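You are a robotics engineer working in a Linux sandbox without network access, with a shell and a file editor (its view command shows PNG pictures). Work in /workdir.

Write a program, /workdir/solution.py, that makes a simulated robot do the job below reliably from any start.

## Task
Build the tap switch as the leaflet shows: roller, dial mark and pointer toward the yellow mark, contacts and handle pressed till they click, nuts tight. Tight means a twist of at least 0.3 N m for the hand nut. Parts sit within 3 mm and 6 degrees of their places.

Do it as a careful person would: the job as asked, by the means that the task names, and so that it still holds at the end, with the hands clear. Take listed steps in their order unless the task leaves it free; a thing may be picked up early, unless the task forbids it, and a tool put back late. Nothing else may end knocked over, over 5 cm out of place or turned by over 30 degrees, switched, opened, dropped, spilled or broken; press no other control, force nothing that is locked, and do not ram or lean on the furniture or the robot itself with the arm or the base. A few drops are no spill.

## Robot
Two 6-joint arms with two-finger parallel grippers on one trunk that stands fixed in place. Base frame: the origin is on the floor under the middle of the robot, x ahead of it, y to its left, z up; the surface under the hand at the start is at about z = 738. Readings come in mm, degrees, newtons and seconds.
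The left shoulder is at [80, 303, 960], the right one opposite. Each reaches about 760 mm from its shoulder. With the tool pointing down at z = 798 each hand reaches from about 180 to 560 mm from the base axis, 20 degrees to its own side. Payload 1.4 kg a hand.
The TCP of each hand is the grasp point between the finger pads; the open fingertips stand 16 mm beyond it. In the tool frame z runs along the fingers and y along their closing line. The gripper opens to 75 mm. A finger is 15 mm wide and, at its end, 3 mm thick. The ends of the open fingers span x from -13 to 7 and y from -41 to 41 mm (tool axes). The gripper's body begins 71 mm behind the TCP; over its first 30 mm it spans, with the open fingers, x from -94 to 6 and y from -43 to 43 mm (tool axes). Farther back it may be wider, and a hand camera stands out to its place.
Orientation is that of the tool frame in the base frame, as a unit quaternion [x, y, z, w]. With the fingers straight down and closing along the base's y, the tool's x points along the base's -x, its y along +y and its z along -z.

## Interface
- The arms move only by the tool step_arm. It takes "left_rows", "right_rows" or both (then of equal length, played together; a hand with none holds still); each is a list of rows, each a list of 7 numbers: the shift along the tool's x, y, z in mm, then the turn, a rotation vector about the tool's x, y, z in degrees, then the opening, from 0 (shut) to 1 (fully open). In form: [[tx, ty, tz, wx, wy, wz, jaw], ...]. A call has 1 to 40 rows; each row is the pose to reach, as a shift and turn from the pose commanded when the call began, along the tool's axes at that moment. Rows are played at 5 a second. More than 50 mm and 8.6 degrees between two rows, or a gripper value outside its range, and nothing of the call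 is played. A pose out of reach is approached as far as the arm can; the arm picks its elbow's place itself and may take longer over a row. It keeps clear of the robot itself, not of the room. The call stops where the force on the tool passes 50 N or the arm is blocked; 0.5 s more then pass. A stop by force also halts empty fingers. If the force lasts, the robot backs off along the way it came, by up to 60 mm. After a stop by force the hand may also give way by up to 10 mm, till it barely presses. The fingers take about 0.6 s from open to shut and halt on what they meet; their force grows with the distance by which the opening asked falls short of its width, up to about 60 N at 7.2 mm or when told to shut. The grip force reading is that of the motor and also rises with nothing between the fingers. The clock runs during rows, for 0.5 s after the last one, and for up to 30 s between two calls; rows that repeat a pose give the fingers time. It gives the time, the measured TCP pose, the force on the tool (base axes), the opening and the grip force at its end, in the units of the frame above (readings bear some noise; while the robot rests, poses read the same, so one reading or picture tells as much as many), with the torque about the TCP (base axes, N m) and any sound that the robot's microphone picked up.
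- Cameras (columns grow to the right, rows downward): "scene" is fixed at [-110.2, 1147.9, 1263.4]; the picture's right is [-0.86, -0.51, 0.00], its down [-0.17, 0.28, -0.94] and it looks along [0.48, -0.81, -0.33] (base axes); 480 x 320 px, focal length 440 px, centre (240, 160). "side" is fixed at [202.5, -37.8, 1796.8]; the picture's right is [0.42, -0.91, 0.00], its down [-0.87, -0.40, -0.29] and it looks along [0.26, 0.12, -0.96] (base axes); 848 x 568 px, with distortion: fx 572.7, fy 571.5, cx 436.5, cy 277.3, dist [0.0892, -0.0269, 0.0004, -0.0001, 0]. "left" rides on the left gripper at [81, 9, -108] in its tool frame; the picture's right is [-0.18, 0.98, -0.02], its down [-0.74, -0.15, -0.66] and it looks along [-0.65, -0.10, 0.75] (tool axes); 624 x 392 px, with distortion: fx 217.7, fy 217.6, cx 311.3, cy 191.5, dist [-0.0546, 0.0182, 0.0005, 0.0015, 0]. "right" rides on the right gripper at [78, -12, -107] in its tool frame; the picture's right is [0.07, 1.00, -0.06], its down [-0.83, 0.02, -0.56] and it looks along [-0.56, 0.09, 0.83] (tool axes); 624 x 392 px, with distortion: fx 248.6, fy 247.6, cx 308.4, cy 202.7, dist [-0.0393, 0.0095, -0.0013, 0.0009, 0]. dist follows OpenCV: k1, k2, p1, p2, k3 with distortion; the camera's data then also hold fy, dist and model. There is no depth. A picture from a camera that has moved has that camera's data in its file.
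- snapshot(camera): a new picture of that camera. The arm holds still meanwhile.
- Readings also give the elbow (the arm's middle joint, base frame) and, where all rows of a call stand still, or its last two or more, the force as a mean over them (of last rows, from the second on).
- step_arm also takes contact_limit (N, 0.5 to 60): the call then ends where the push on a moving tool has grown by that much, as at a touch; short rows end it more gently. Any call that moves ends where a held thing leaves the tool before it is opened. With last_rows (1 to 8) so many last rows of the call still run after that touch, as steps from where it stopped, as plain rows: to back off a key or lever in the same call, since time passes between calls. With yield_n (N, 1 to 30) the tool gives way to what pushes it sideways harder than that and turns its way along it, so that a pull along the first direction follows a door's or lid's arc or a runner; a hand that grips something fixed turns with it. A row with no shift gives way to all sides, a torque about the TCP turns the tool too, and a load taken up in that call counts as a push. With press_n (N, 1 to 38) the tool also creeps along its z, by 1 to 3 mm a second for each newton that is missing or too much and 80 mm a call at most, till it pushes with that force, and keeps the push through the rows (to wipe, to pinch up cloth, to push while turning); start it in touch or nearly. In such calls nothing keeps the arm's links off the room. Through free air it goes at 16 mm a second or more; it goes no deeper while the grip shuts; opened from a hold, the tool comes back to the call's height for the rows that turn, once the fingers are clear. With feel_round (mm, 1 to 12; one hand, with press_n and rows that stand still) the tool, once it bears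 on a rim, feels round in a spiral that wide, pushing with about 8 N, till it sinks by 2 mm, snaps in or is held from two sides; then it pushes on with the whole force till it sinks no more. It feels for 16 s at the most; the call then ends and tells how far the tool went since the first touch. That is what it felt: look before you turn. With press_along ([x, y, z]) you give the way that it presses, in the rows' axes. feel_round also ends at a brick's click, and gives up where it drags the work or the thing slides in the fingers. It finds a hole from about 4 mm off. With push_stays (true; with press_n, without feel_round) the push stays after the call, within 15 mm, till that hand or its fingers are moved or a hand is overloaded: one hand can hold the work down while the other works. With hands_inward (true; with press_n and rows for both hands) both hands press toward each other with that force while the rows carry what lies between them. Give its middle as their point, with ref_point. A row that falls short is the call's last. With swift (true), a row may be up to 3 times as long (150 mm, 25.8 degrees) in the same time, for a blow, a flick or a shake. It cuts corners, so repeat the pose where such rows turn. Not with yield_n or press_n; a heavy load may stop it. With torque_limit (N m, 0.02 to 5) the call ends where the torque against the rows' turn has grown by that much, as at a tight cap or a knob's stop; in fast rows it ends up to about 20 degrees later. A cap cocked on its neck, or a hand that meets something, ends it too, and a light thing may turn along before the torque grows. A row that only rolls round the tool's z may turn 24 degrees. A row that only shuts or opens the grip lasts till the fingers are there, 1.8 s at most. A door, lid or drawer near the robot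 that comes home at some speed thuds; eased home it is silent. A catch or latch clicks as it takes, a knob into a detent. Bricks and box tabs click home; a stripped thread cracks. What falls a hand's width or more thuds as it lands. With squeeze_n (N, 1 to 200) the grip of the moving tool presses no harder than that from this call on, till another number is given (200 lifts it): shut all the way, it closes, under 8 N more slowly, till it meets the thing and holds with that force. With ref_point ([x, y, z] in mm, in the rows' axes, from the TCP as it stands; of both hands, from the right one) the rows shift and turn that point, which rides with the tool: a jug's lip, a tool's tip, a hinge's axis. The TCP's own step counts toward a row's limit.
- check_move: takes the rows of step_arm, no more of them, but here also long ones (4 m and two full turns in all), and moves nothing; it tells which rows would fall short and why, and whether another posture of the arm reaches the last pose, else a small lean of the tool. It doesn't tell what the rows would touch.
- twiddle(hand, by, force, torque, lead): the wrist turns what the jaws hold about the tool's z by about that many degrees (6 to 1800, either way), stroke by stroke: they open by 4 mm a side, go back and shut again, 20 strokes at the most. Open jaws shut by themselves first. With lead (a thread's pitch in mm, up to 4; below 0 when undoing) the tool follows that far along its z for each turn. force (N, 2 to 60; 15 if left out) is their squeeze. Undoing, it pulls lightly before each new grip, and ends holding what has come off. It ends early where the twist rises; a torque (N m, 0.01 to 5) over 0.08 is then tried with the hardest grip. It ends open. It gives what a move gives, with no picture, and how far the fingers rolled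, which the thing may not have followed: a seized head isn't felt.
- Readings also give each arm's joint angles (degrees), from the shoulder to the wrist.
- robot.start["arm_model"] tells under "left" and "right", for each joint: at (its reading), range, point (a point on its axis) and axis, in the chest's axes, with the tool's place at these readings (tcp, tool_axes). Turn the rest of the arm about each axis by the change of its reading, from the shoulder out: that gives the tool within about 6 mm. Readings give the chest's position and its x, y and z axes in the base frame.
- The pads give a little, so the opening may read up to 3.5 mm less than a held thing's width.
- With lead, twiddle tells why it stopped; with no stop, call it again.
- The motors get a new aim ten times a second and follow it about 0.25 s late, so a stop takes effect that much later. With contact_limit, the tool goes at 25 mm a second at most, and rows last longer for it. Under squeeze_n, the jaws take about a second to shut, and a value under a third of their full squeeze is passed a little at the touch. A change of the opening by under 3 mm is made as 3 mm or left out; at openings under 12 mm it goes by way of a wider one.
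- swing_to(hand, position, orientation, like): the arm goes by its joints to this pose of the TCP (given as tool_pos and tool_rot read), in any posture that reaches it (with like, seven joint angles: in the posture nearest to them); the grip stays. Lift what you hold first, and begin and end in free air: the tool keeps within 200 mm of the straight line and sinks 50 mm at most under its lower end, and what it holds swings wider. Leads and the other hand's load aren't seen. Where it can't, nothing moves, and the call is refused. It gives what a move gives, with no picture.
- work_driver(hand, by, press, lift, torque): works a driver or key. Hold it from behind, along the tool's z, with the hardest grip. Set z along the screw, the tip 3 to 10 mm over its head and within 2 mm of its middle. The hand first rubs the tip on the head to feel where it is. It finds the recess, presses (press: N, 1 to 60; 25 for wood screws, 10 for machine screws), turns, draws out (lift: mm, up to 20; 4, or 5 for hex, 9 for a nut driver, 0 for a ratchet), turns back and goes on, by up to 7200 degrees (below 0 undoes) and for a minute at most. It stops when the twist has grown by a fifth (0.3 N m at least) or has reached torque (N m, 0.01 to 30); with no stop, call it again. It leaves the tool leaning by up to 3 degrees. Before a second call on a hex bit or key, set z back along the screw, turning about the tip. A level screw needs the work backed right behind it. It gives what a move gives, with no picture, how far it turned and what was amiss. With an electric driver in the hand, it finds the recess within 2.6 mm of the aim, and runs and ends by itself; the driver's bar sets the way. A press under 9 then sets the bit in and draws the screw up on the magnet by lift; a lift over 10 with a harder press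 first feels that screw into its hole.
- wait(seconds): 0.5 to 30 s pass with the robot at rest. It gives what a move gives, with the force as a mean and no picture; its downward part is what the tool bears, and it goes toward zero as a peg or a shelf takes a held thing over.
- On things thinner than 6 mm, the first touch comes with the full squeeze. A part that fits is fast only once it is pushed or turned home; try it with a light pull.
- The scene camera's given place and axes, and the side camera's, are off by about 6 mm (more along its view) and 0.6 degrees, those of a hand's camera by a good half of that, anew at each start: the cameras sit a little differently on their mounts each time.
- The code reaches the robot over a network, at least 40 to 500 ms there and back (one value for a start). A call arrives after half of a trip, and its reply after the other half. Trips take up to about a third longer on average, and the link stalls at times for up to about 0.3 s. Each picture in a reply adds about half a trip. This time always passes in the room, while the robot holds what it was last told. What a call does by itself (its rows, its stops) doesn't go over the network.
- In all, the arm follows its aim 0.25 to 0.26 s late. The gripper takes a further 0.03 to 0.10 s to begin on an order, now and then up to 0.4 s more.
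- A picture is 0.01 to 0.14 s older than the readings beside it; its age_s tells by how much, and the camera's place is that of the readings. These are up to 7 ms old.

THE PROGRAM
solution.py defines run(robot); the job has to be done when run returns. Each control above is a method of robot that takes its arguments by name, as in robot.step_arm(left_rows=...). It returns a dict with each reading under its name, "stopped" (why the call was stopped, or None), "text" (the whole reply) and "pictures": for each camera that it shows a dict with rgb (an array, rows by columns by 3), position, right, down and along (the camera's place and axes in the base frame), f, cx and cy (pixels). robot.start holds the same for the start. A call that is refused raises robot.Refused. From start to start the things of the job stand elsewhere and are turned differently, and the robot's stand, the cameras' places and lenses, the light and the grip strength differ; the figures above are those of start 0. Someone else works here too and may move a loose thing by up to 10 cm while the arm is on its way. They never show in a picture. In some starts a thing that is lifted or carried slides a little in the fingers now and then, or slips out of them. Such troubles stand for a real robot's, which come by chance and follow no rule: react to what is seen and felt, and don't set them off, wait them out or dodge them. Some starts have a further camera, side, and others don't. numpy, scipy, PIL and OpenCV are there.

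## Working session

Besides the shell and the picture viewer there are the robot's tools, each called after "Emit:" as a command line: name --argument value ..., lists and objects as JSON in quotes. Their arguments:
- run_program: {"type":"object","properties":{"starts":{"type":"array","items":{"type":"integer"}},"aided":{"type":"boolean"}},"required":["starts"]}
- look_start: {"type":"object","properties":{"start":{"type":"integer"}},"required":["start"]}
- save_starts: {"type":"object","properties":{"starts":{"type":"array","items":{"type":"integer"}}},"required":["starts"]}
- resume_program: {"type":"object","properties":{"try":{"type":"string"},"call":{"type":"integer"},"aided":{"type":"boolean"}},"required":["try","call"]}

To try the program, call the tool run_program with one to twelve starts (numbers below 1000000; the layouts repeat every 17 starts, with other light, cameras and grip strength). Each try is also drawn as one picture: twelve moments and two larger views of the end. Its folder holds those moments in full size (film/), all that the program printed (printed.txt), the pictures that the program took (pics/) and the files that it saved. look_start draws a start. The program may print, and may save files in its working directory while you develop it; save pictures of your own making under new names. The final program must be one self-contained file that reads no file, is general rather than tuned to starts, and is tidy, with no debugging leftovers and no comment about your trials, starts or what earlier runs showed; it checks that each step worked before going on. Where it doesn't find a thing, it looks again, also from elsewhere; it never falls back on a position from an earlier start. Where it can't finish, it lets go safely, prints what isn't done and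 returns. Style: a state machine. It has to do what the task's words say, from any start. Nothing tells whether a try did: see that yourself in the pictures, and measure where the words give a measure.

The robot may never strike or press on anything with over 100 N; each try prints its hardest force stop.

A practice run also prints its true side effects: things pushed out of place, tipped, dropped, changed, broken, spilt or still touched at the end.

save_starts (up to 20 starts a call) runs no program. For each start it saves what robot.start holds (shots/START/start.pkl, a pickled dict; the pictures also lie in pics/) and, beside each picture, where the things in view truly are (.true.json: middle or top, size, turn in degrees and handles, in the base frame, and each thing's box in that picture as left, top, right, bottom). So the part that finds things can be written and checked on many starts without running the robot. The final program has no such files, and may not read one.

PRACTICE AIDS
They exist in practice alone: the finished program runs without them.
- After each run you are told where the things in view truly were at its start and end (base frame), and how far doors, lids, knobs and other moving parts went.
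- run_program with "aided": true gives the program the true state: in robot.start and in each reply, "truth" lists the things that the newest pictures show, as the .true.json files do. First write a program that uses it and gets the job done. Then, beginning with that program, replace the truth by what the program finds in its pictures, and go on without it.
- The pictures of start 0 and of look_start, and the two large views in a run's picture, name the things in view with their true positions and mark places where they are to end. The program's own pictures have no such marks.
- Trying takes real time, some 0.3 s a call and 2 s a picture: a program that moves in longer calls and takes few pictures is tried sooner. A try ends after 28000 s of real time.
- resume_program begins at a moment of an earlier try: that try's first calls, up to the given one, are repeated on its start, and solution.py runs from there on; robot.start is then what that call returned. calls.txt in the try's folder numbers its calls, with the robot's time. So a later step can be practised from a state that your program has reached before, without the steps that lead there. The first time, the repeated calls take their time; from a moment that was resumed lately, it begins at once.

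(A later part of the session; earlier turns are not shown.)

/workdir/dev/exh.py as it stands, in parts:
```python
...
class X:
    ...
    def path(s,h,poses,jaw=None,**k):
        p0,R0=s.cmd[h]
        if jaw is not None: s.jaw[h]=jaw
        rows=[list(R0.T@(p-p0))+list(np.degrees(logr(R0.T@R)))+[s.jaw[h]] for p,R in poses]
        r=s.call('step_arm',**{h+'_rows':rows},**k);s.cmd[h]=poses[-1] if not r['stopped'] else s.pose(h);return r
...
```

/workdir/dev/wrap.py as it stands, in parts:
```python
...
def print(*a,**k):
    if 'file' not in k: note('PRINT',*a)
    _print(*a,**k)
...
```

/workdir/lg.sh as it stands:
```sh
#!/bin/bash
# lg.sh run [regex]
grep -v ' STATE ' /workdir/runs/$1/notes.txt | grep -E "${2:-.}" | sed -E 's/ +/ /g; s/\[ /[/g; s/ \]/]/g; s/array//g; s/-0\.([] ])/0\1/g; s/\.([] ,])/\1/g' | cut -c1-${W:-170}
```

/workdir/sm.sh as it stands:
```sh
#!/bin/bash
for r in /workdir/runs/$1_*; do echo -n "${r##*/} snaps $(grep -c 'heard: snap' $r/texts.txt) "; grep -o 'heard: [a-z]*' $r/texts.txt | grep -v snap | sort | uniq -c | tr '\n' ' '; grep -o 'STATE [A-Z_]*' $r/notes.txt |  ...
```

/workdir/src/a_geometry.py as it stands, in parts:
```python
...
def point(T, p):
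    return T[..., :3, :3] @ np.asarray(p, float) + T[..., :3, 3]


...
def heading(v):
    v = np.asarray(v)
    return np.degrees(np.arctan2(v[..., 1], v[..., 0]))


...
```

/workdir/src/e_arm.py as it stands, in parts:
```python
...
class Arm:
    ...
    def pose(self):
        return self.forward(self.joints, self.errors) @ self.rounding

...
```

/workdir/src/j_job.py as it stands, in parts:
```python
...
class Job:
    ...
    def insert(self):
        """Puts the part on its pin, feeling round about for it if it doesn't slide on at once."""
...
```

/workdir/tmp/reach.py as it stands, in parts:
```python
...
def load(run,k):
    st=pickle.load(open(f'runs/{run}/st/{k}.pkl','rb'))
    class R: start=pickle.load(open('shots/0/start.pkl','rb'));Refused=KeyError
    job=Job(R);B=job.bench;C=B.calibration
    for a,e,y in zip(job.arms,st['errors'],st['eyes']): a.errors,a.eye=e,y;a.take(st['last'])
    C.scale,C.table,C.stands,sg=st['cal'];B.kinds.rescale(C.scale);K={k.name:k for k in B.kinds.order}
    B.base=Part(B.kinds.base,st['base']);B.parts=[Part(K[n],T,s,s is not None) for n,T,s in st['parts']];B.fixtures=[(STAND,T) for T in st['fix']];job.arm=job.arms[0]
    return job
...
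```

Emit:
run_program --starts '[110,136,133,135,103,104,105,106,107,108]'

```text
start 110: the program ran to its end; ended at 1471 s after 616 calls; force stops 0; side effects: none; picture: runs/036_start110/film.png
truly, at the start (base frame, mm): tap switch base middle [551.0, 75.0, 782.0], turned -74.0 degrees; rotor middle [443.0, 299.0, 771.0], turned 127.0 degrees; spacer middle [351.0, 31.0, 760.0], turned 36.0 degrees; spacer middle [508.0, 510.0, 760.0], turned -125.0 degrees; dial plate middle [604.0, -147.0, 757.0], turned -104.0 degrees; fixed contact middle [455.0, 467.0, 746.0], turned 36.0 degrees; fixed contact middle [461.0, -69.0, 746.0], turned 106.0 degrees; fixed contact middle [385.0, 174.0, 746.0], turned -174.0 degrees; fixed contact middle [439.0, 376.0, 746.0], turned -55.0 degrees; fixed contact middle [383.0, -204.0, 746.0], turned 93.0 degrees; fixed contact middle [596.0, 290.0, 746.0], turned 75.0 degrees; hand nut middle [466.0, 405.0, 748.0], turned 178.0 degrees; hand nut middle [511.0, 401.0, 748.0], turned -95.0 degrees; pointer handle middle [744.0, -101.0, 751.0], turned -152.0 degrees
truly, at the end (base frame, mm): tap switch base middle [328.0, 1.0, 782.0], turned -140.0 degrees; rotor middle [320.0, 11.0, 796.0], turned -140.0 degrees; spacer middle [381.0, 45.0, 785.0], turned -43.0 degrees; spacer middle [275.0, -43.0, 785.0], turned 155.0 degrees; dial plate middle [328.0, 0.0, 809.0], turned -140.0 degrees; fixed contact middle [322.0, 34.0, 776.0], turned 37.0 degrees; fixed contact middle [302.0, -20.0, 776.0], turned -40.0 degrees; fixed contact middle [359.0, -10.0, 776.0], turned 106.0 degrees; fixed contact middle [354.0, 23.0, 776.0], turned 71.0 degrees; fixed contact middle [334.0, -32.0, 776.0],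 turned -23.0 degrees; fixed contact middle [296.0, 13.0, 776.0], turned 35.0 degrees; hand nut middle [381.0, 46.0, 821.0], turned 126.0 degrees; hand nut middle [275.0, -43.0, 821.0], turned -47.0 degrees; pointer handle middle [329.0, 0.0, 827.0], turned -140.0 degrees

start 136: the program ran to its end; ended at 704 s after 316 calls; force stops 0; side effects: none; picture: runs/036_start136/film.png
truly, at the start (base frame, mm): tap switch base middle [348.0, 56.0, 788.0], turned -5.0 degrees; rotor middle [444.0, 317.0, 774.0], turned 35.0 degrees; spacer middle [474.0, 206.0, 762.0], turned 33.0 degrees; spacer middle [651.0, 394.0, 762.0], turned -96.0 degrees; dial plate middle [620.0, -209.0, 757.0], turned -87.0 degrees; fixed contact middle [512.0, 30.0, 746.0], turned -24.0 degrees; fixed contact middle [593.0, 98.0, 746.0], turned 93.0 degrees; fixed contact middle [496.0, 265.0, 746.0], turned 99.0 degrees; fixed contact middle [761.0, -179.0, 746.0], turned 177.0 degrees; fixed contact middle [378.0, 303.0, 746.0], turned -84.0 degrees; fixed contact middle [445.0, 252.0, 746.0], turned 118.0 degrees; hand nut middle [316.0, -211.0, 748.0], turned -130.0 degrees; hand nut middle [478.0, 472.0, 748.0], turned 45.0 degrees; pointer handle middle [410.0, -286.0, 751.0], turned -3.0 degrees
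truly, at the end (base frame, mm): tap switch base middle [317.0, 0.0, 788.0], turned 28.0 degrees; rotor middle [444.0, 317.0, 774.0], turned 35.0 degrees; spacer middle [474.0, 206.0, 762.0], turned 33.0 degrees; spacer middle [651.0, 394.0, 762.0], turned -96.0 degrees; dial plate middle [620.0, -209.0, 757.0], turned -87.0 degrees; fixed contact middle [316.0, -39.0, 780.0], turned -58.0 degrees; fixed contact middle [283.0, -18.0, 780.0], turned -11.0 degrees; fixed contact middle [285.0, 20.0, 780.0], turned -34.0 degrees; fixed contact middle [679.0, -191.0, 746.0], turned -86.0 degrees; fixed contact middle [319.0, 39.0, 780.0], turned -104.0 degrees; fixed contact middle [351.0, 18.0, 780.0], turned -147.0 degrees; hand nut middle [316.0, -211.0, 748.0], turned -130.0 degrees; hand nut middle [478.0, 472.0, 748.0], turned 45.0 degrees; pointer handle middle [410.0, -286.0, 751.0], turned -3.0 degrees
PICK_UP: the fingers missed the contact
Not done: 1 x contact not fitted.
Not done: 1 x rotor not fitted.
Not done: 2 x spacer not fitted.
Not done: 1 x dial plate not fitted.
Not done: 2 x hand nut not fitted.
Not done: 1 x handle not fitted.

start 133: the program ran to its end; ended at 1381 s after 597 calls; force stops 0; side effects: none; picture: runs/036_start133/film.png
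truly, at the start (base frame, mm): tap switch base middle [447.0, -28.0, 781.0], turned -178.0 degrees; rotor middle [433.0, 164.0, 769.0], turned 95.0 degrees; spacer middle [293.0, 233.0, 757.0], turned 177.0 degrees; spacer middle [675.0, 9.0, 757.0], turned -86.0 degrees; dial plate middle [647.0, -255.0, 754.0], turned -100.0 degrees; fixed contact middle [630.0, -93.0, 743.0], turned 133.0 degrees; fixed contact middle [430.0, 294.0, 743.0], turned -6.0 degrees; fixed contact middle [524.0, 123.0, 743.0], turned 126.0 degrees; fixed contact middle [630.0, 168.0, 743.0], turned -158.0 degrees; fixed contact middle [626.0, 12.0, 743.0], turned 86.0 degrees; fixed contact middle [521.0, 415.0, 743.0], turned 49.0 degrees; hand nut middle [465.0, -206.0, 745.0], turned 30.0 degrees; hand nut middle [375.0, -375.0, 745.0], turned -25.0 degrees; pointer handle middle [521.0, -202.0, 748.0], turned 178.0 degrees
truly, at the end (base frame, mm): tap switch base middle [342.0, 7.0, 781.0], turned 160.0 degrees; rotor middle [346.0, 19.0, 795.0], turned 161.0 degrees; spacer middle [274.0, 31.0, 784.0], turned -138.0 degrees; spacer middle [411.0, -18.0, 784.0], turned 30.0 degrees; dial plate middle [342.0, 6.0, 809.0], turned 160.0 degrees; fixed contact middle [375.0, -5.0, 774.0], turned -61.0 degrees; fixed contact middle [369.0, 30.0, 774.0], turned -142.0 degrees; fixed contact middle [336.0, 41.0, 774.0], turned -106.0 degrees; fixed contact middle [309.0, 19.0, 774.0], turned 6.0 degrees; fixed contact middle [349.0, -28.0, 774.0], turned 51.0 degrees; fixed contact middle [316.0, -16.0, 774.0], turned 108.0 degrees; hand nut middle [274.0, 31.0, 822.0], turned -16.0 degrees; hand nut middle [410.0, -17.0, 822.0], turned -71.0 degrees; pointer handle middle [342.0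, 5.0, 828.0], turned 162.0 degrees

start 135: the program ran to its end; ended at 1540 s after 669 calls; force stops 0; side effects: none; picture: runs/036_start135/film.png
truly, at the start (base frame, mm): tap switch base middle [521.0, -30.0, 788.0], turned -91.0 degrees; rotor middle [603.0, 156.0, 775.0], turned 177.0 degrees; spacer middle [656.0, -65.0, 763.0], turned -163.0 degrees; spacer middle [382.0, 43.0, 763.0], turned -94.0 degrees; dial plate middle [592.0, -314.0, 758.0], turned -108.0 degrees; fixed contact middle [402.0, 119.0, 747.0], turned -177.0 degrees; fixed contact middle [480.0, 275.0, 747.0], turned -125.0 degrees; fixed contact middle [551.0, 111.0, 747.0], turned 57.0 degrees; fixed contact middle [542.0, 335.0, 747.0], turned -139.0 degrees; fixed contact middle [685.0, 20.0, 747.0], turned 135.0 degrees; fixed contact middle [542.0, 247.0, 747.0], turned 15.0 degrees; hand nut middle [419.0, 0.0, 749.0], turned -26.0 degrees; hand nut middle [508.0, -222.0, 749.0], turned -90.0 degrees; pointer handle middle [460.0, -191.0, 752.0], turned -7.0 degrees
truly, at the end (base frame, mm): tap switch base middle [323.0, 0.0, 788.0], turned 14.0 degrees; rotor middle [325.0, -13.0, 804.0], turned 13.0 degrees; spacer middle [399.0, 20.0, 791.0], turned -26.0 degrees; spacer middle [247.0, -18.0, 791.0], turned -69.0 degrees; dial plate middle [323.0, 0.0, 819.0], turned 15.0 degrees; fixed contact middle [312.0, -36.0, 781.0], turned -130.0 degrees; fixed contact middle [296.0, 27.0, 781.0], turned 23.0 degrees; fixed contact middle [333.0, 37.0, 781.0], turned -95.0 degrees; fixed contact middle [286.0, -9.0, 781.0], turned 14.0 degrees; fixed contact middle [359.0, 10.0, 781.0], turned 108.0 degrees; fixed contact middle [349.0, -27.0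, 781.0], turned 102.0 degrees; hand nut middle [247.0, -19.0, 832.0], turned 115.0 degrees; hand nut middle [398.0, 19.0, 832.0], turned 66.0 degrees; pointer handle middle [322.0, 2.0, 839.0], turned 15.0 degrees
TOW: the left arm fell short of its aim

start 103: the program ran to its end; ended at 1829 s after 913 calls; force stops 0; side effects: none; picture: runs/036_start103/film.png
truly, at the start (base frame, mm): tap switch base middle [540.0, -12.0, 793.0], turned -91.0 degrees; rotor middle [528.0, 187.0, 780.0], turned 167.0 degrees; spacer middle [382.0, 35.0, 769.0], turned -157.0 degrees; spacer middle [605.0, 271.0, 769.0], turned 79.0 degrees; dial plate middle [652.0, -269.0, 766.0], turned -84.0 degrees; fixed contact middle [613.0, 102.0, 755.0], turned 141.0 degrees; fixed contact middle [317.0, 227.0, 755.0], turned 0.0 degrees; fixed contact middle [431.0, 171.0, 755.0], turned -30.0 degrees; fixed contact middle [693.0, 97.0, 755.0], turned 146.0 degrees; fixed contact middle [547.0, 125.0, 755.0], turned -4.0 degrees; fixed contact middle [484.0, 240.0, 755.0], turned 3.0 degrees; hand nut middle [553.0, -248.0, 757.0], turned 156.0 degrees; hand nut middle [422.0, -99.0, 757.0], turned 15.0 degrees; pointer handle middle [381.0, -22.0, 760.0], turned -166.0 degrees
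truly, at the end (base frame, mm): tap switch base middle [336.0, -2.0, 793.0], turned 6.0 degrees; rotor middle [337.0, -14.0, 807.0], turned 6.0 degrees; spacer middle [264.0, -10.0, 795.0], turned 4.0 degrees; spacer middle [408.0, 6.0, 795.0], turned 131.0 degrees; dial plate middle [335.0, -2.0, 821.0], turned 6.0 degrees; fixed contact middle [356.0, -30.0, 786.0], turned -60.0 degrees; fixed contact middle [321.0, -34.0, 786.0], turned -8.0 degrees; fixed contact middle [350.0, 30.0, 786.0], turned -179.0 degrees; fixed contact middle [370.0, 2.0, 786.0], turned 137.0 degrees; fixed contact middle [301.0, -6.0, 786.0], turned -6.0 degrees; fixed contact middle [315.0, 26.0, 786.0], turned 61.0 degrees; hand nut middle [407.0, 6.0, 833.0], turned -26.0 degrees; hand nut middle [264.0, -10.0, 833.0], turned 85.0 degrees; pointer handle middle [335.0, 0.0, 839.0], turned 6.0 degrees
TIGHTEN: the right arm fell short of its aim

start 104: the program ran to its end; ended at 894 s after 430 calls; force stops 0; side effects: none; picture: runs/036_start104/film.png
truly, at the start (base frame, mm): tap switch base middle [539.0, -63.0, 781.0], turned -109.0 degrees; rotor middle [412.0, 217.0, 768.0], turned 58.0 degrees; spacer middle [405.0, 97.0, 757.0], turned 156.0 degrees; spacer middle [528.0, 157.0, 757.0], turned -156.0 degrees; dial plate middle [590.0, -295.0, 752.0], turned -91.0 degrees; fixed contact middle [414.0, 12.0, 741.0], turned 16.0 degrees; fixed contact middle [610.0, 87.0, 741.0], turned -142.0 degrees; fixed contact middle [451.0, 260.0, 741.0], turned 106.0 degrees; fixed contact middle [523.0, 280.0, 741.0], turned -122.0 degrees; fixed contact middle [565.0, 216.0, 741.0], turned 92.0 degrees; fixed contact middle [462.0, 374.0, 741.0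], turned 152.0 degrees; hand nut middle [395.0, 279.0, 744.0], turned -36.0 degrees; hand nut middle [378.0, -65.0, 744.0], turned 3.0 degrees; pointer handle middle [410.0, -292.0, 747.0], turned 130.0 degrees
truly, at the end (base frame, mm): tap switch base middle [349.0, 0.0, 781.0], turned 154.0 degrees; rotor middle [412.0, 217.0, 768.0], turned 58.0 degrees; spacer middle [405.0, 97.0, 757.0], turned 156.0 degrees; spacer middle [528.0, 157.0, 757.0], turned -156.0 degrees; dial plate middle [590.0, -295.0, 752.0], turned -91.0 degrees; fixed contact middle [346.0, 36.0, 774.0], turned 113.0 degrees; fixed contact middle [379.0, 20.0, 774.0], turned 39.0 degrees; fixed contact middle [416.0, 251.0, 742.0], turned 16.0 degrees; fixed contact middle [319.0, -21.0, 774.0], turned 59.0 degrees; fixed contact middle [316.0, 16.0, 774.0], turned 50.0 degrees; fixed contact middle [352.0, -37.0, 774.0], turned 46.0 degrees; hand nut middle [395.0, 279.0, 744.0], turned -36.0 degrees; hand nut middle [404.0, -196.0, 744.0], turned -7.0 degrees; pointer handle middle [410.0, -292.0, 747.0], turned 130.0 degrees
Not done: 1 x contact not fitted.
Not done: 1 x rotor not fitted.
Not done: 2 x spacer not fitted.
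Not done: 1 x dial plate not fitted.
Not done: 2 x hand nut not fitted.
Not done: 1 x handle not fitted.

start 105: the program ran to its end; ended at 1785 s after 705 calls; force stops 0; side effects: none; picture: runs/036_start105/film.png
truly, at the start (base frame, mm): tap switch base middle [576.0, 246.0, 776.0], turned -92.0 degrees; rotor middle [482.0, 408.0, 764.0], turned 97.0 degrees; spacer middle [614.0, 382.0, 752.0], turned -177.0 degrees; spacer middle [499.0, -73.0, 752.0], turned 135.0 degrees; dial plate middle [687.0, -111.0, 749.0], turned -87.0 degrees; fixed contact middle [568.0, -187.0, 738.0], turned 70.0 degrees; fixed contact middle [469.0, 359.0, 738.0], turned 55.0 degrees; fixed contact middle [655.0, 420.0, 738.0], turned -37.0 degrees; fixed contact middle [610.0, -66.0, 738.0], turned 10.0 degrees; fixed contact middle [531.0, 397.0, 738.0], turned -85.0 degrees; fixed contact middle [504.0, -200.0, 738.0], turned -55.0 degrees; hand nut middle [520.0, 443.0, 740.0], turned 66.0 degrees; hand nut middle [395.0, 407.0, 740.0], turned 166.0 degrees; pointer handle middle [380.0, 72.0, 743.0], turned 56.0 degrees
truly, at the end (base frame, mm): tap switch base middle [324.0, -9.0, 776.0], turned -147.0 degrees; rotor middle [317.0, 1.0, 790.0], turned -146.0 degrees; spacer middle [384.0, 29.0, 779.0], turned -161.0 degrees; spacer middle [264.0, -47.0, 779.0], turned 175.0 degrees; dial plate middle [324.0, -9.0, 804.0], turned -147.0 degrees; fixed contact middle [326.0, -44.0, 769.0], turned -47.0 degrees; fixed contact middle [295.0, -28.0, 769.0], turned -38.0 degrees; fixed contact middle [355.0, -25.0, 769.0], turned 110.0 degrees; fixed contact middle [353.0, 10.0, 769.0], turned -9.0 degrees; fixed contact middle [322.0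, 26.0, 769.0], turned -2.0 degrees; fixed contact middle [293.0, 7.0, 769.0], turned -129.0 degrees; hand nut middle [384.0, 30.0, 816.0], turned 118.0 degrees; hand nut middle [264.0, -48.0, 816.0], turned 73.0 degrees; pointer handle middle [325.0, -11.0, 822.0], turned -147.0 degrees
INSERT: the rotor doesn't go on

start 106: the program ran to its end; ended at 1340 s after 595 calls; force stops 0; side effects: none; picture: runs/036_start106/film.png
truly, at the start (base frame, mm): tap switch base middle [394.0, 123.0, 788.0], turned -177.0 degrees; rotor middle [347.0, -30.0, 775.0], turned 84.0 degrees; spacer middle [331.0, 308.0, 764.0], turned 76.0 degrees; spacer middle [512.0, 289.0, 764.0], turned -120.0 degrees; dial plate middle [675.0, -143.0, 760.0], turned -84.0 degrees; fixed contact middle [439.0, 278.0, 749.0], turned 173.0 degrees; fixed contact middle [581.0, 174.0, 749.0], turned -136.0 degrees; fixed contact middle [635.0, 142.0, 749.0], turned 3.0 degrees; fixed contact middle [386.0, 470.0, 749.0], turned 163.0 degrees; fixed contact middle [510.0, -135.0, 749.0], turned 110.0 degrees; fixed contact middle [553.0, 373.0, 749.0], turned 52.0 degrees; hand nut middle [497.0, 363.0, 751.0], turned 36.0 degrees; hand nut middle [682.0, 497.0, 751.0], turned 148.0 degrees; pointer handle middle [565.0, 86.0, 754.0], turned 68.0 degrees
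truly, at the end (base frame, mm): tap switch base middle [315.0, 14.0, 788.0], turned -109.0 degrees; rotor middle [303.0, 19.0, 802.0], turned -110.0 degrees; spacer middle [340.0, 84.0, 791.0], turned 92.0 degrees; spacer middle [290.0, -56.0, 791.0], turned -155.0 degrees; dial plate middle [316.0, 15.0, 817.0], turned -109.0 degrees; fixed contact middle [338.0, -13.0, 781.0], turned -61.0 degrees; fixed contact middle [350.0, 21.0, 781.0], turned 127.0 degrees; fixed contact middle [292.0, 41.0, 781.0], turned 30.0 degrees; fixed contact middle [280.0, 8.0, 781.0], turned 82.0 degrees; fixed contact middle [303.0, -20.0, 781.0], turned 98.0 degrees; fixed contact middle [327.0, 48.0, 781.0], turned -133.0 degrees; hand nut middle [340.0, 84.0, 830.0], turned -149.0 degrees; hand nut middle [290.0, -56.0, 830.0], turned 131.0 degrees; pointer handle middle [317.0, 14.0, 836.0], turned -109.0 degrees

start 107: the program ran to its end; ended at 1465 s after 676 calls; force stops 0; side effects: none; picture: runs/036_start107/film.png
truly, at the start (base frame, mm): tap switch base middle [582.0, 60.0, 788.0], turned -68.0 degrees; rotor middle [649.0, 255.0, 775.0], turned 162.0 degrees; spacer middle [395.0, -193.0, 764.0], turned -131.0 degrees; spacer middle [445.0, 84.0, 764.0], turned 36.0 degrees; dial plate middle [660.0, -230.0, 760.0], turned -80.0 degrees; fixed contact middle [538.0, -139.0, 749.0], turned 138.0 degrees; fixed contact middle [685.0, 161.0, 749.0], turned -80.0 degrees; fixed contact middle [511.0, 259.0, 749.0], turned 3.0 degrees; fixed contact middle [458.0, 189.0, 749.0], turned -128.0 degrees; fixed contact middle [450.0, -116.0, 749.0], turned -9.0 degrees; fixed contact middle [409.0, 368.0, 749.0], turned -88.0 degrees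; hand nut middle [419.0, 258.0, 751.0], turned 161.0 degrees; hand nut middle [550.0, -242.0, 751.0], turned -89.0 degrees; pointer handle middle [412.0, -35.0, 754.0], turned 153.0 degrees
truly, at the end (base frame, mm): tap switch base middle [330.0, 0.0, 788.0], turned -164.0 degrees; rotor middle [326.0, 12.0, 802.0], turned -163.0 degrees; spacer middle [400.0, 21.0, 790.0], turned -145.0 degrees; spacer middle [261.0, -20.0, 790.0], turned -68.0 degrees; dial plate middle [330.0, -1.0, 816.0], turned -164.0 degrees; fixed contact middle [322.0, -34.0, 781.0], turned 35.0 degrees; fixed contact middle [356.0, -24.0, 781.0], turned -102.0 degrees; fixed contact middle [305.0, 25.0, 781.0], turned -92.0 degrees; fixed contact middle [339.0, 35.0, 781.0], turned 37.0 degrees; fixed contact middle [296.0, -10.0, 781.0], turned -41.0 degrees; fixed contact middle [364.0, 10.0, 781.0], turned -132.0 degrees; hand nut middle [261.0, -20.0, 829.0], turned -69.0 degrees; hand nut middle [400.0, 21.0, 829.0], turned -74.0 degrees; pointer handle middle [330.0, -2.0, 835.0], turned -163.0 degrees
SET_DOWN: the right hand lost its hold

start 108: the program ran to its end; ended at 1439 s after 626 calls; force stops 0; side effects: none; picture: runs/036_start108/film.png
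truly, at the start (base frame, mm): tap switch base middle [572.0, -121.0, 790.0], turned -9.0 degrees; rotor middle [513.0, -478.0, 778.0], turned -110.0 degrees; spacer middle [362.0, -11.0, 766.0], turned -115.0 degrees; spacer middle [369.0, -126.0, 766.0], turned -41.0 degrees; dial plate middle [660.0, -391.0, 761.0], turned -79.0 degrees; fixed contact middle [375.0, -174.0, 750.0], turned 29.0 degrees; fixed contact middle [498.0, 187.0, 750.0], turned 65.0 degrees; fixed contact middle [328.0, -494.0, 750.0], turned -3.0 degrees; fixed contact middle [449.0, 85.0, 750.0], turned -173.0 degrees; fixed contact middle [527.0, 277.0, 750.0], turned -66.0 degrees; fixed contact middle [527.0, 108.0, 750.0], turned -161.0 degrees; hand nut middle [393.0, -76.0, 753.0], turned -112.0 degrees; hand nut middle [447.0, -199.0, 753.0], turned -120.0 degrees; pointer handle middle [460.0, -353.0, 756.0], turned 177.0 degrees
truly, at the end (base frame, mm): tap switch base middle [327.0, -1.0, 790.0], turned -24.0 degrees; rotor middle [321.0, -13.0, 805.0], turned -24.0 degrees; spacer middle [257.0, 29.0, 793.0], turned 99.0 degrees; spacer middle [396.0, -32.0, 793.0], turned -118.0 degrees; dial plate middle [327.0, -1.0, 820.0], turned -24.0 degrees; fixed contact middle [297.0, -23.0, 783.0], turned -31.0 degrees; fixed contact middle [323.0, 35.0, 783.0], turned -82.0 degrees; fixed contact middle [331.0, -38.0, 783.0], turned -45.0 degrees; fixed contact middle [293.0, 13.0, 783.0], turned 2.0 degrees; fixed contact middle [356.0, 20.0, 783.0], turned -48.0 degrees; fixed contact middle [360.0, -16.0, 783.0], turned 73.0 degrees; hand nut middle [396.0, -32.0, 833.0], turned 93.0 degrees; hand nut middle [257.0, 29.0, 833.0], turned 2.0 degrees; pointer handle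 middle [327.0, 1.0, 840.0], turned -24.0 degrees
TOW: the right hand lost its hold
```

```bash
cd /workdir && ./sm.sh 036 | cut -c1-170; for r in 036_start136 036_start104; do echo == $r; tail -42 runs/$r/notes.txt | grep -v "STATE PLAN" | sed -E 's/ +/ /g; s/array//g' | cut -c1-150; done
```

```text
036_start103 snaps 7 FIND_BASE:3 NUDGE:4 PLAN:43 RECOVER:1 SEARCH:4 SURVEY:1 TOW:3 maxtry 0 913 1829s cpu 71.9 MB 207
036_start104 snaps 5 FIND_BASE:2 INSPECT:6 PLAN:35 SEARCH:4 SURVEY:1 TOW:2 maxtry 0 430 894s cpu 64.0 MB 205
036_start105 snaps 7 FIND_BASE:2 NUDGE:1 PLAN:36 RECOVER:1 SEARCH:2 SURVEY:1 TOW:2 maxtry 8 705 1785s cpu 60.0 MB 193
036_start106 snaps 7 FIND_BASE:1 NUDGE:2 PLAN:34 SEARCH:3 SURVEY:1 TOW:1 maxtry 0 595 1340s cpu 52.6 MB 206
036_start107 snaps 7 FIND_BASE:2 NUDGE:1 PLAN:38 RECOVER:1 SEARCH:4 SURVEY:1 TOW:2 maxtry 0 676 1465s cpu 56.1 MB 206
036_start108 snaps 7 FIND_BASE:2 NUDGE:1 PLAN:35 RECOVER:1 SEARCH:1 SURVEY:1 TOW:2 maxtry 0 626 1439s cpu 50.4 MB 206
036_start110 snaps 7 FIND_BASE:2 NUDGE:2 PLAN:34 SEARCH:3 SURVEY:1 TOW:2 maxtry 0 616 1470s cpu 48.1 MB 205
036_start133 snaps 7 FIND_BASE:1 NUDGE:3 PLAN:36 SEARCH:3 SURVEY:1 TOW:1 maxtry 0 597 1381s cpu 49.3 MB 206
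036_start135 snaps 7 FIND_BASE:3 NUDGE:2 PLAN:37 RECOVER:1 SEARCH:3 SURVEY:1 TOW:3 maxtry 0 669 1540s cpu 69.1 MB 205
036_start136 snaps 5 FIND_BASE:1 INSPECT:6 NUDGE:2 PLAN:28 RECOVER:1 SEARCH:3 SURVEY:1 TOW:1 maxtry 0 316 703s cpu 66.2 MB 207
== 036_start136
284 632s STATE SEARCH
288 638s contact [(0.92, ([ 705., -112., 746.]), 0.0), (0.47, ([787., 158., 746.]), 0.0), (0.44, ([ 444., -541., 746.]), 0.0)]
288 638s STATE APPROACH
290 644s right contact Move 1.7 80.2 89.6 [ 708.5 -112.6 746.4] [ 3.4 -1. 0. 0. -0.2 -0.6] [ov50]
290 644s STATE PICK_UP
291 647s down [ 8.3 2.9 20.5 0.5 -2.4 -0. ]
294 651s gripped 0.0 15.0 [ 0. 4. 0.9 0.3 -0.4 0.5]
294 651s PRINT PICK_UP: the fingers missed the contact
294 651s STATE RECOVER
296 654s STATE SEARCH
300 660s contact [(0.58, ([ 717., -197., 746.]), 0.0), (0.52, ([761., -19., 746.]), 0.0), (0.51, ([ 547., -534., 746.]), 0.0)]
300 660s contact [(0.58, ([ 717., -197., 746.]), 0.0), (0.52, ([761., -19., 746.]), 0.0), (0.51, ([ 547., -534., 746.]), 0.0)]
302 666s contact [(0.92, ([ 709., -194., 746.]), 0.0), (0.53, ([ 547., -533., 746.]), 0.0), (0.45, ([761., -9., 746.]), 0.0)]
302 666s STATE INSPECT
304 674s inspected contact 53.1 [ 709.8 -192.1 746.4] [ 0.8 1.7 0. -0. -0. 6.5]
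304 674s STATE INSPECT
306 678s inspected contact 53.1 [ 709.1 -191.1 746.4] [-0.7 1. 0. -0. -0. 2.9]
306 678s STATE INSPECT
308 683s inspected contact 55.8 [ 709.3 -191.2 746.4] [ 0.2 -0. 0. 0. 0. 0. ]
308 683s STATE INSPECT
310 687s inspected contact 55.8 [ 708.9 -191.5 746.4] [-0.4 -0.3 0. 0. -0. 2.5]
310 687s STATE INSPECT
312 692s inspected contact 52.1 [ 710. -191.7 746.4] [ 1.1 -0.2 0. 0. 0. -1.9]
312 692s STATE INSPECT
314 696s inspected contact 52.1 [ 709. -191.5 746.4] [-1.1 0.2 0. 0. -0. -0.2]
314 696s STATE FINISH
314 696s PRINT Not done: 1 x contact not fitted.
314 696s PRINT Not done: 1 x rotor not fitted.
314 696s PRINT Not done: 2 x spacer not fitted.
314 696s PRINT Not done: 1 x dial plate not fitted.
314 696s PRINT Not done: 2 x hand nut not fitted.
314 696s PRINT Not done: 1 x handle not fitted.
316 703s cpu 66.2 MB 207
== 036_start104
403 841s STATE APPROACH
405 845s left contact Move 0.1 89.7 100.0 [292.8 195. 737.1] [ 1.9 -2. 0. -0. 0. -8.6] [ov67]
405 845s STATE PICK_UP
406 847s down [ 0.3 -0. 0.1 0.2 -0.2 -0. ]
407 848s gripped 13.2 14.2 [-1.2 -0.3 -1.3 0. 0.1 -0.1]
407 848s STATE INSERT
409 852s in hand 76.2 73.0 39.7 [ 0.2 -0.2 -0.5 -0. 0.9 0. ] 13.2 [ov68]
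409 852s base 89.3 69.2 [-0.9 -0.9 0.1 -0. -0.1 -0.1] [ov69]
411 855s lower 4.6 [-0. -0.4 4.5 0.4 0.1 -0. ]
412 856s lower -3 [0.6 0.4 0.3 0.3 0.2 0.2]
412 856s tried 0 [0.6 0.4 0.3 0.3 0.2 0.2]
412 856s STATE PRESS
414 860s pressed 16 [362.1 14. 790.3] snap
414 860s STATE VERIFY
416 863s STATE INSPECT
418 869s inspected contact 85.3 [399.7 258.9 743.4] [-0.2 0.1 0. 0. 0. 0.4]
418 869s STATE INSPECT
420 873s inspected contact 84.1 [400. 258.4 743.4] [ 0.3 -0.5 0. 0. 0. 0.7]
420 873s STATE INSPECT
422 877s inspected contact 84.5 [399.5 257.6 743.4] [-0.6 -0.8 0. 0. 0. 0.3]
422 877s STATE INSPECT
424 881s inspected contact 84.2 [399.9 257.7 743.4] [0.5 0.2 0. 0. 0. 0.3]
424 881s STATE INSPECT
426 884s inspected contact 84.3 [399.9 257.8 743.4] [-0. 0.1 0. 0. 0. -0.7]
426 884s STATE INSPECT
428 888s inspected contact 84.2 [399.3 257.7 743.4] [-0.6 -0.1 0. 0. 0. 0.7]
428 888s STATE FINISH
428 888s PRINT Not done: 1 x contact not fitted.
428 888s PRINT Not done: 1 x rotor not fitted.
428 888s PRINT Not done: 2 x spacer not fitted.
428 888s PRINT Not done: 1 x dial plate not fitted.
428 888s PRINT Not done: 2 x hand nut not fitted.
428 888s PRINT Not done: 1 x handle not fitted.
430 894s cpu 64.0 MB 205
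```

```bash
cd /workdir && W=210 ./lg.sh 036_start104 'contact \[|contact (Move|Nudge)| set |rotor \[|nut \[|refresh' | head -40; ls runs/036_start104/pics | tail -4; ls runs/036_start136/pics | tail -24 | grep png | tr '\n' ' '; ls runs/036_start104/st | sort -n | tail -8 | tr '\n' ' '; cat dev/wrap.py | head -70
```

```text
51 103s rotor [(1.07, ([390, 221, 733]), 1.0)]
51 103s hand nut [(1.08, ([364, -71, 733]), 1.0), (1.06, ([382, 279, 733]), 1.0)]
51 103s contact [(1.2, ([590, 73, 740]), -0.0), (1.18, ([436, 271, 740]), 0.0), (1.18, ([505, 267, 740]), 0.0), (1.17, ([436, 271, 740]), 0.0), (1.17, ([506, 266, 740]), -0.0), (1.14, ([413, 10, 740]), -0.0)]
51 103s contact [(1.13, ([555, 224, 740]), -0.0), (1.13, ([555, 224, 740]), -0.0)]
76 153s contact [(1.12, ([466, 367, 740]), -0.0)]
79 166s left contact Move 1.5 90.2 100.0 [415.2 11.8 739.9] [2.9 1.4 0 0 0 -1.6] [ov1]
86 179s set [0.6 -0.6 0.4 -0.1 -0.1 -0.1] [450 140 732.9] [1.1 1.1 0.3 6.2 -1.8 -0.1]
97 201s set [-0.6 -0.4 -1.3 -0.1 0 -0.1] [370 -220 732.9] [-0.6 -0.5 -1.3 -0.1 0 -0.1]
130 270s refresh contact 0.7 100.0 [0 0 0 0 0 0]
130 270s refresh contact 34.0 100.0 [5.3 0.1 0 0 0 -0.4]
130 270s refresh contact 43.3 100.0 [-25.3 12.3 0 -0.1 0 178]
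130 270s contact [(0.96, ([400, 259, 743]), 0.0)]
163 355s refresh contact 77.3 100.0 [-3.4 -8.2 0 0 0 -2.5]
163 355s refresh contact 91.3 100.0 [6.2 5.9 0 0 0 3.4]
163 355s refresh contact 61.1 100.0 [-26.2 9.6 0 0 0 -179.9]
165 363s left contact Move 0.1 89.6 100.0 [451.8 138 732.9] [-4.8 -6.4 0 0 0 -3.7] [ov9]
180 397s left contact Move 2.6 79.8 100.0 [505.6 267.5 739.9] [2.1 3.9 0 0 0 -0.7] [ov12]
187 411s set [-0.6 -0.6 -1.1 -0.1 -0.3 0.2] [470 92.1 744] [-0.6 -0.6 -1.1 -0.1 -0.3 0.2]
193 428s right contact Move 1.6 88.0 100.0 [469.6 93.3 744] [0.2 1.9 0 0 0 0.5] [ov15]
198 441s set [0.3 0.2 4.2 0.1 -0.3 0.2] [270 -150 737.1] [2.2 -1.6 4.3 -6.4 -6.8 0.2]
204 448s right contact Move 0.1 64.5 100.0 [280.2 -157.8 737.1] [9.9 -8 0 0 0 1.3] [ov18]
206 453s right contact Move 0.1 27.7 100.0 [278.7 -166.9 737.1] [-1.5 -9.1 0 0 0 0.3] [ov19]
210 459s refresh contact 74.5 100.0 [5.6 5.7 0 0 0 -3.7]
210 459s contact [(1.17, ([269, -151, 744]), 0.0)]
213 469s left contact Move 2.7 91.1 100.0 [552.4 221.4 739.9] [1.3 2.3 0 0 0 1.8] [ov20]
219 484s set [-1 -0.6 0.1 0 0.3 -0.1] [336 129.6 744] [-1 -0.6 0 0 0.3 -0.1]
224 492s left contact Move 1.5 90.9 100.0 [337.3 129.8 744] [2.2 0.8 0 0 0 -0.3] [ov23]
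229 505s set [0 -1.3 0.9 -0.7 0.2 0] [280 240 737.1] [0.3 0 0.9 5.5 -1.5 0.1]
234 511s left contact Move 0.1 89.2 100.0 [282.5 239.9 737.1] [2.5 1.2 0 0 0 8.2] [ov26]
249 539s right contact Move 2.7 81.0 100.0 [271.7 -150 744] [2.5 0.6 0 0 0 0.2] [ov29]
254 549s set [-0.3 -0.7 -1.5 -0.1 -0.1 -0.1] [470 -147.9 744] [-0.3 -0.7 -1.5 -0.1 -0.1 -0.1]
259 560s right contact Move 1.5 87.7 100.0 [470.6 -153.9 744] [0.9 -5.2 0 0 0 -0.1] [ov32]
264 572s set [0.7 -0.2 3.1 0.1 -0.1 0.3] [270 -150 737.1] [0.7 -0.2 3.1 0.1 -0.1 0.3]
270 582s right contact Move 0.1 84.0 100.0 [269.7 -148.4 737.1] [-1 1.8 0 0 0 2.8] [ov35]
286 614s left contact Move 2.7 85.0 100.0 [441.6 372.8 739.9] [-3.3 -9.3 0 0 0 2.7] [ov38]
293 626s set [-0.1 0.8 -1.9 -0.1 0.2 0.1] [470 92.1 744] [-0.2 0.8 -2 -0.1 0.2 0.1]
299 642s right contact Move 1.6 88.2 100.0 [472.3 93.7 744] [2.5 0.9 0 0 0 -0.1] [ov41]
304 656s set [0.3 -0.3 5.5 -0.2 0 -0.1] [270 -150 737.1] [1.8 -1.9 5.5 -5.9 -5.7 0]
310 665s right contact Move 0.1 27.8 100.0 [279.7 -166.5 737.1] [9.4 -16.2 0 0 0 0.7] [ov44]
314 671s contact [(1.19, ([269, -151, 744]), 0.0)]
475_left.json
475_left.png
477_left.json
477_left.png
328_right.png 330_right.png 332_right.png 340_right.png 343_right.png 345_right.png 347_right.png 349_right.png 351_right.png 353_right.png 355_right.png 358_right.png 403.pkl 416.pkl 418.pkl 420.pkl 422.pkl 424.pkl 426.pkl 428.pkl 

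# ---- dev wrapper
import pickle,time,traceback,os
np.set_printoptions(precision=1,suppress=True,linewidth=250,legacy='1.25')
cv2.setNumThreads(1)
LOG=open('notes.txt','w');TXT=open('texts.txt','w');NOW=dict(t=0,n=0,pic=0,truth=[])
def _fmt(x): return '%.1f'%x if isinstance(x,(float,np.floating)) else str(x)
def note(*a,view=None,items=(),job=None,loud=0):
    s='%d %.0fs '%(NOW['n'],NOW['t'])+' '.join(map(_fmt,a))
    if view is not None:
        NOW['pic']+=1;os.makedirs('ov',exist_ok=True);s+=' [ov%d]'%NOW['pic']
        im=cv2.resize(np.clip(view.rgb*190,0,255).astype(np.uint8)[:,:,::-1],None,fx=2,fy=2,interpolation=cv2.INTER_CUBIC)
        for sh,T in items:
            for p in Outline(view,sh,T).pixels: cv2.circle(im,tuple(np.round((p*2+.5)*8).astype(int).tolist()),5,(0,255,0),-1,cv2.LINE_AA,3)
        cv2.imwrite('ov/%d.jpg'%NOW['pic'],im[::-1,::-1])
        pickle.dump(dict(text=s,k=view.k,view={a:b for a,b in view.__dict__.items() if a not in('rgb','free','arm')},scale=JOB[0].bench.calibration.scale,table=JOB[0].bench.table,
            items=[(_name(sh),T) for sh,T in items],fit=NOW.get('fit'),things=[(_name(sh),T) for sh,T in JOB[0].bench.things()]),open('ov/%d.pkl'%NOW['pic'],'wb'))
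    print(s,file=LOG,flush=True)
    if job is not None and a[1]=='PLAN':
        os.makedirs('st',exist_ok=True);
        st=dict(errors=[x.errors for x in job.arms],eyes=[x.eye for x in job.arms],cal=(job.bench.calibration.scale,job.bench.calibration.table,job.bench.calibration.stands,[(s[0].hand,*s[1:]) for s in job.bench.calibration.sightings]),base=job.bench.base.pose,parts=[(p.kind.name,p.pose,p.seat) for p in job.bench.parts],fix=[T for _,T in job.bench.fixtures],arm=job.arm.hand,jaws=[x.jaw for x in job.arms],last=NOW['last'])
        pickle.dump(st,open('st/%d.pkl'%NOW['n'],'wb'))
        if STOP(job): raise SystemExit
JOB=[]
_init=Job.__init__
def _init2(s,r): JOB.append(s);_init(s,r)
Job.__init__=_init2
def _name(sh):
    K=JOB[0].bench.kinds
    return ([k.name for k in [K.base,*K.order] if k.shape is sh]+['gripper'])[0]
_fit=fit
def fit(view,shape,T,doubt,screens=(),*a,**k):
    NOW['fit']=(_name(shape),T,doubt,[(_name(s),S) for s,S in screens],a,k,bool(view.free.all()))
    return _fit(view,shape,T,doubt,screens,*a,**k)
_look=Arm.look
def _look2(s,table):
    v=_look(s,table);v.k,v.width,v.tool,v.hand,v.truth=NOW['n'],s.width,s.pose,s.hand,NOW['truth']
    v.white=NOW['rgb'].reshape(-1,3).mean(0)/v.rgb.reshape(-1,3).mean(0,dtype=float);os.makedirs('lk',exist_ok=True)
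    cv2.imwrite('lk/%d.png'%v.k,NOW['rgb'][:,:,::-1],[cv2.IMWRITE_PNG_COMPRESSION,1])
    pickle.dump({a:b for a,b in v.__dict__.items() if a not in('rgb','free','arm')},open('lk/%d.pkl'%v.k,'wb'))
    return v
Arm.look=_look2
_print=print
def print(*a,**k):
    if 'file' not in k: note('PRINT',*a)
    _print(*a,**k)
class Proxy:
    def __init__(s,r): s._r=r;s.start=r.start;s.Refused=r.Refused
    def __getattr__(s,n):
        def call(**k):
            NOW['n']+=1;r=getattr(s._r,n)(**k);NOW['t']=r.get('time_s',NOW['t'])
            if n=='snapshot': NOW['rgb']=r['pictures'][k['camera']]['rgb'];NOW['truth']=r.get('truth',[])
            else:
                NOW['last']={a:b for a,b in r.items() if a!='pictures'}
                skip=('left_','right_','chest','time_s','truth','left joints allow','right joints allow');h=k.get('hand') or ('left' if 'left_rows' in k else 'right')
                _print(NOW['n'],NOW['t'],n,{a:(len(b) if 'rows' in a else np.round(b,2) if isinstance(b,list) else b) for a,b in k.items()},r.get(h+'_tool_pos'),r.get(h+'_width'),r.get(h+'_wrist_force'),r.get('stopped') or '',' | '.join(l for l in r['text'].split('\n') if not l.startswith(skip)),{a:b for a,b in r.items() if not a.startswith(skip) and a not in('text','pictures','stopped')},file=TXT,flush=True)
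            return r
        return call
RESUME=None
STOP=lambda job:False
def run(robot):
    t0=time.process_time()
    try:
        if RESUME:
            st=pickle.load(open('/workdir/runs/%s/st/%d.pkl'%RESUME,'rb'));px=Proxy(robot);NOW['n']=RESUME[1]
            px.start={**px.wait(seconds=.5),'pictures':{h:px.snapshot(camera=h)['pictures'][h] for h in HANDS}}
            job=Job(px);B=job.bench;C=B.calibration;A=dict(zip(HANDS,job.arms))
            for a,e,y,j in zip(job.arms,st['errors'],st['eyes'],st['jaws']): a.errors,a.eye,a.jaw=e,y,j
            C.scale,C.table,C.stands,sg=st['cal'];C.sightings=[(A[s[0]],*s[1:]) for s in sg];B.kinds.rescale(C.scale);K={k.name:k for k in B.kinds.order}
```

```bash
cd /workdir && python3 - <<'EOF'
import cv2,numpy as np
ims=[cv2.imread(f'runs/{r}/lk/{k}.png')[::-1,::-1] for r,k in (('036_start104',418),('036_start136',304),('036_start136',290),('036_start136',302))]
cv2.imwrite('tmp/a.png',np.vstack([np.hstack(ims[:2]),np.hstack(ims[2:])]))
EOF
cat > tmp/far4.py <<'EOF'
import sys,time;sys.path.insert(0,'tmp')
import reach
from reach import *
for run,k in (('036_start104',418),('036_start136',304)):
  job=load(run,k);B=job.bench
  print(run,B.calibration.scale,[(p.kind.name,point(p.pose,p.kind.shape.middle)[:2].round(),round(heading(p.pose[:2,2] if p.kind.name=='contact' else p.pose[:2,0]))) for p in B.loose])
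EOF
python3 tmp/far4.py
```

```text
036_start104 1.0172717024569389 [('dial plate', array([ 573., -306.]), -92), ('rotor', array([405., 229.]), 65), ('handle', array([ 394., -302.]), 129), ('spacer', array([390.,  96.]), 3), ('spacer', array([525., 164.]), -21), ('hand nut', array([ 374., -215.]), 42), ('hand nut', array([386., 279.]), 0), ('contact', array([403., 247.]), -75)]
036_start136 1.0712257856084109 [('dial plate', array([ 635., -210.]), -87), ('rotor', array([460., 321.]), 39), ('handle', array([ 424., -288.]), -4), ('spacer', array([667., 393.]), -16), ('spacer', array([488., 207.]), -13), ('hand nut', array([ 329., -213.]), 6), ('hand nut', array([490., 472.]), -6), ('contact', array([ 697., -191.]), 177)]
```

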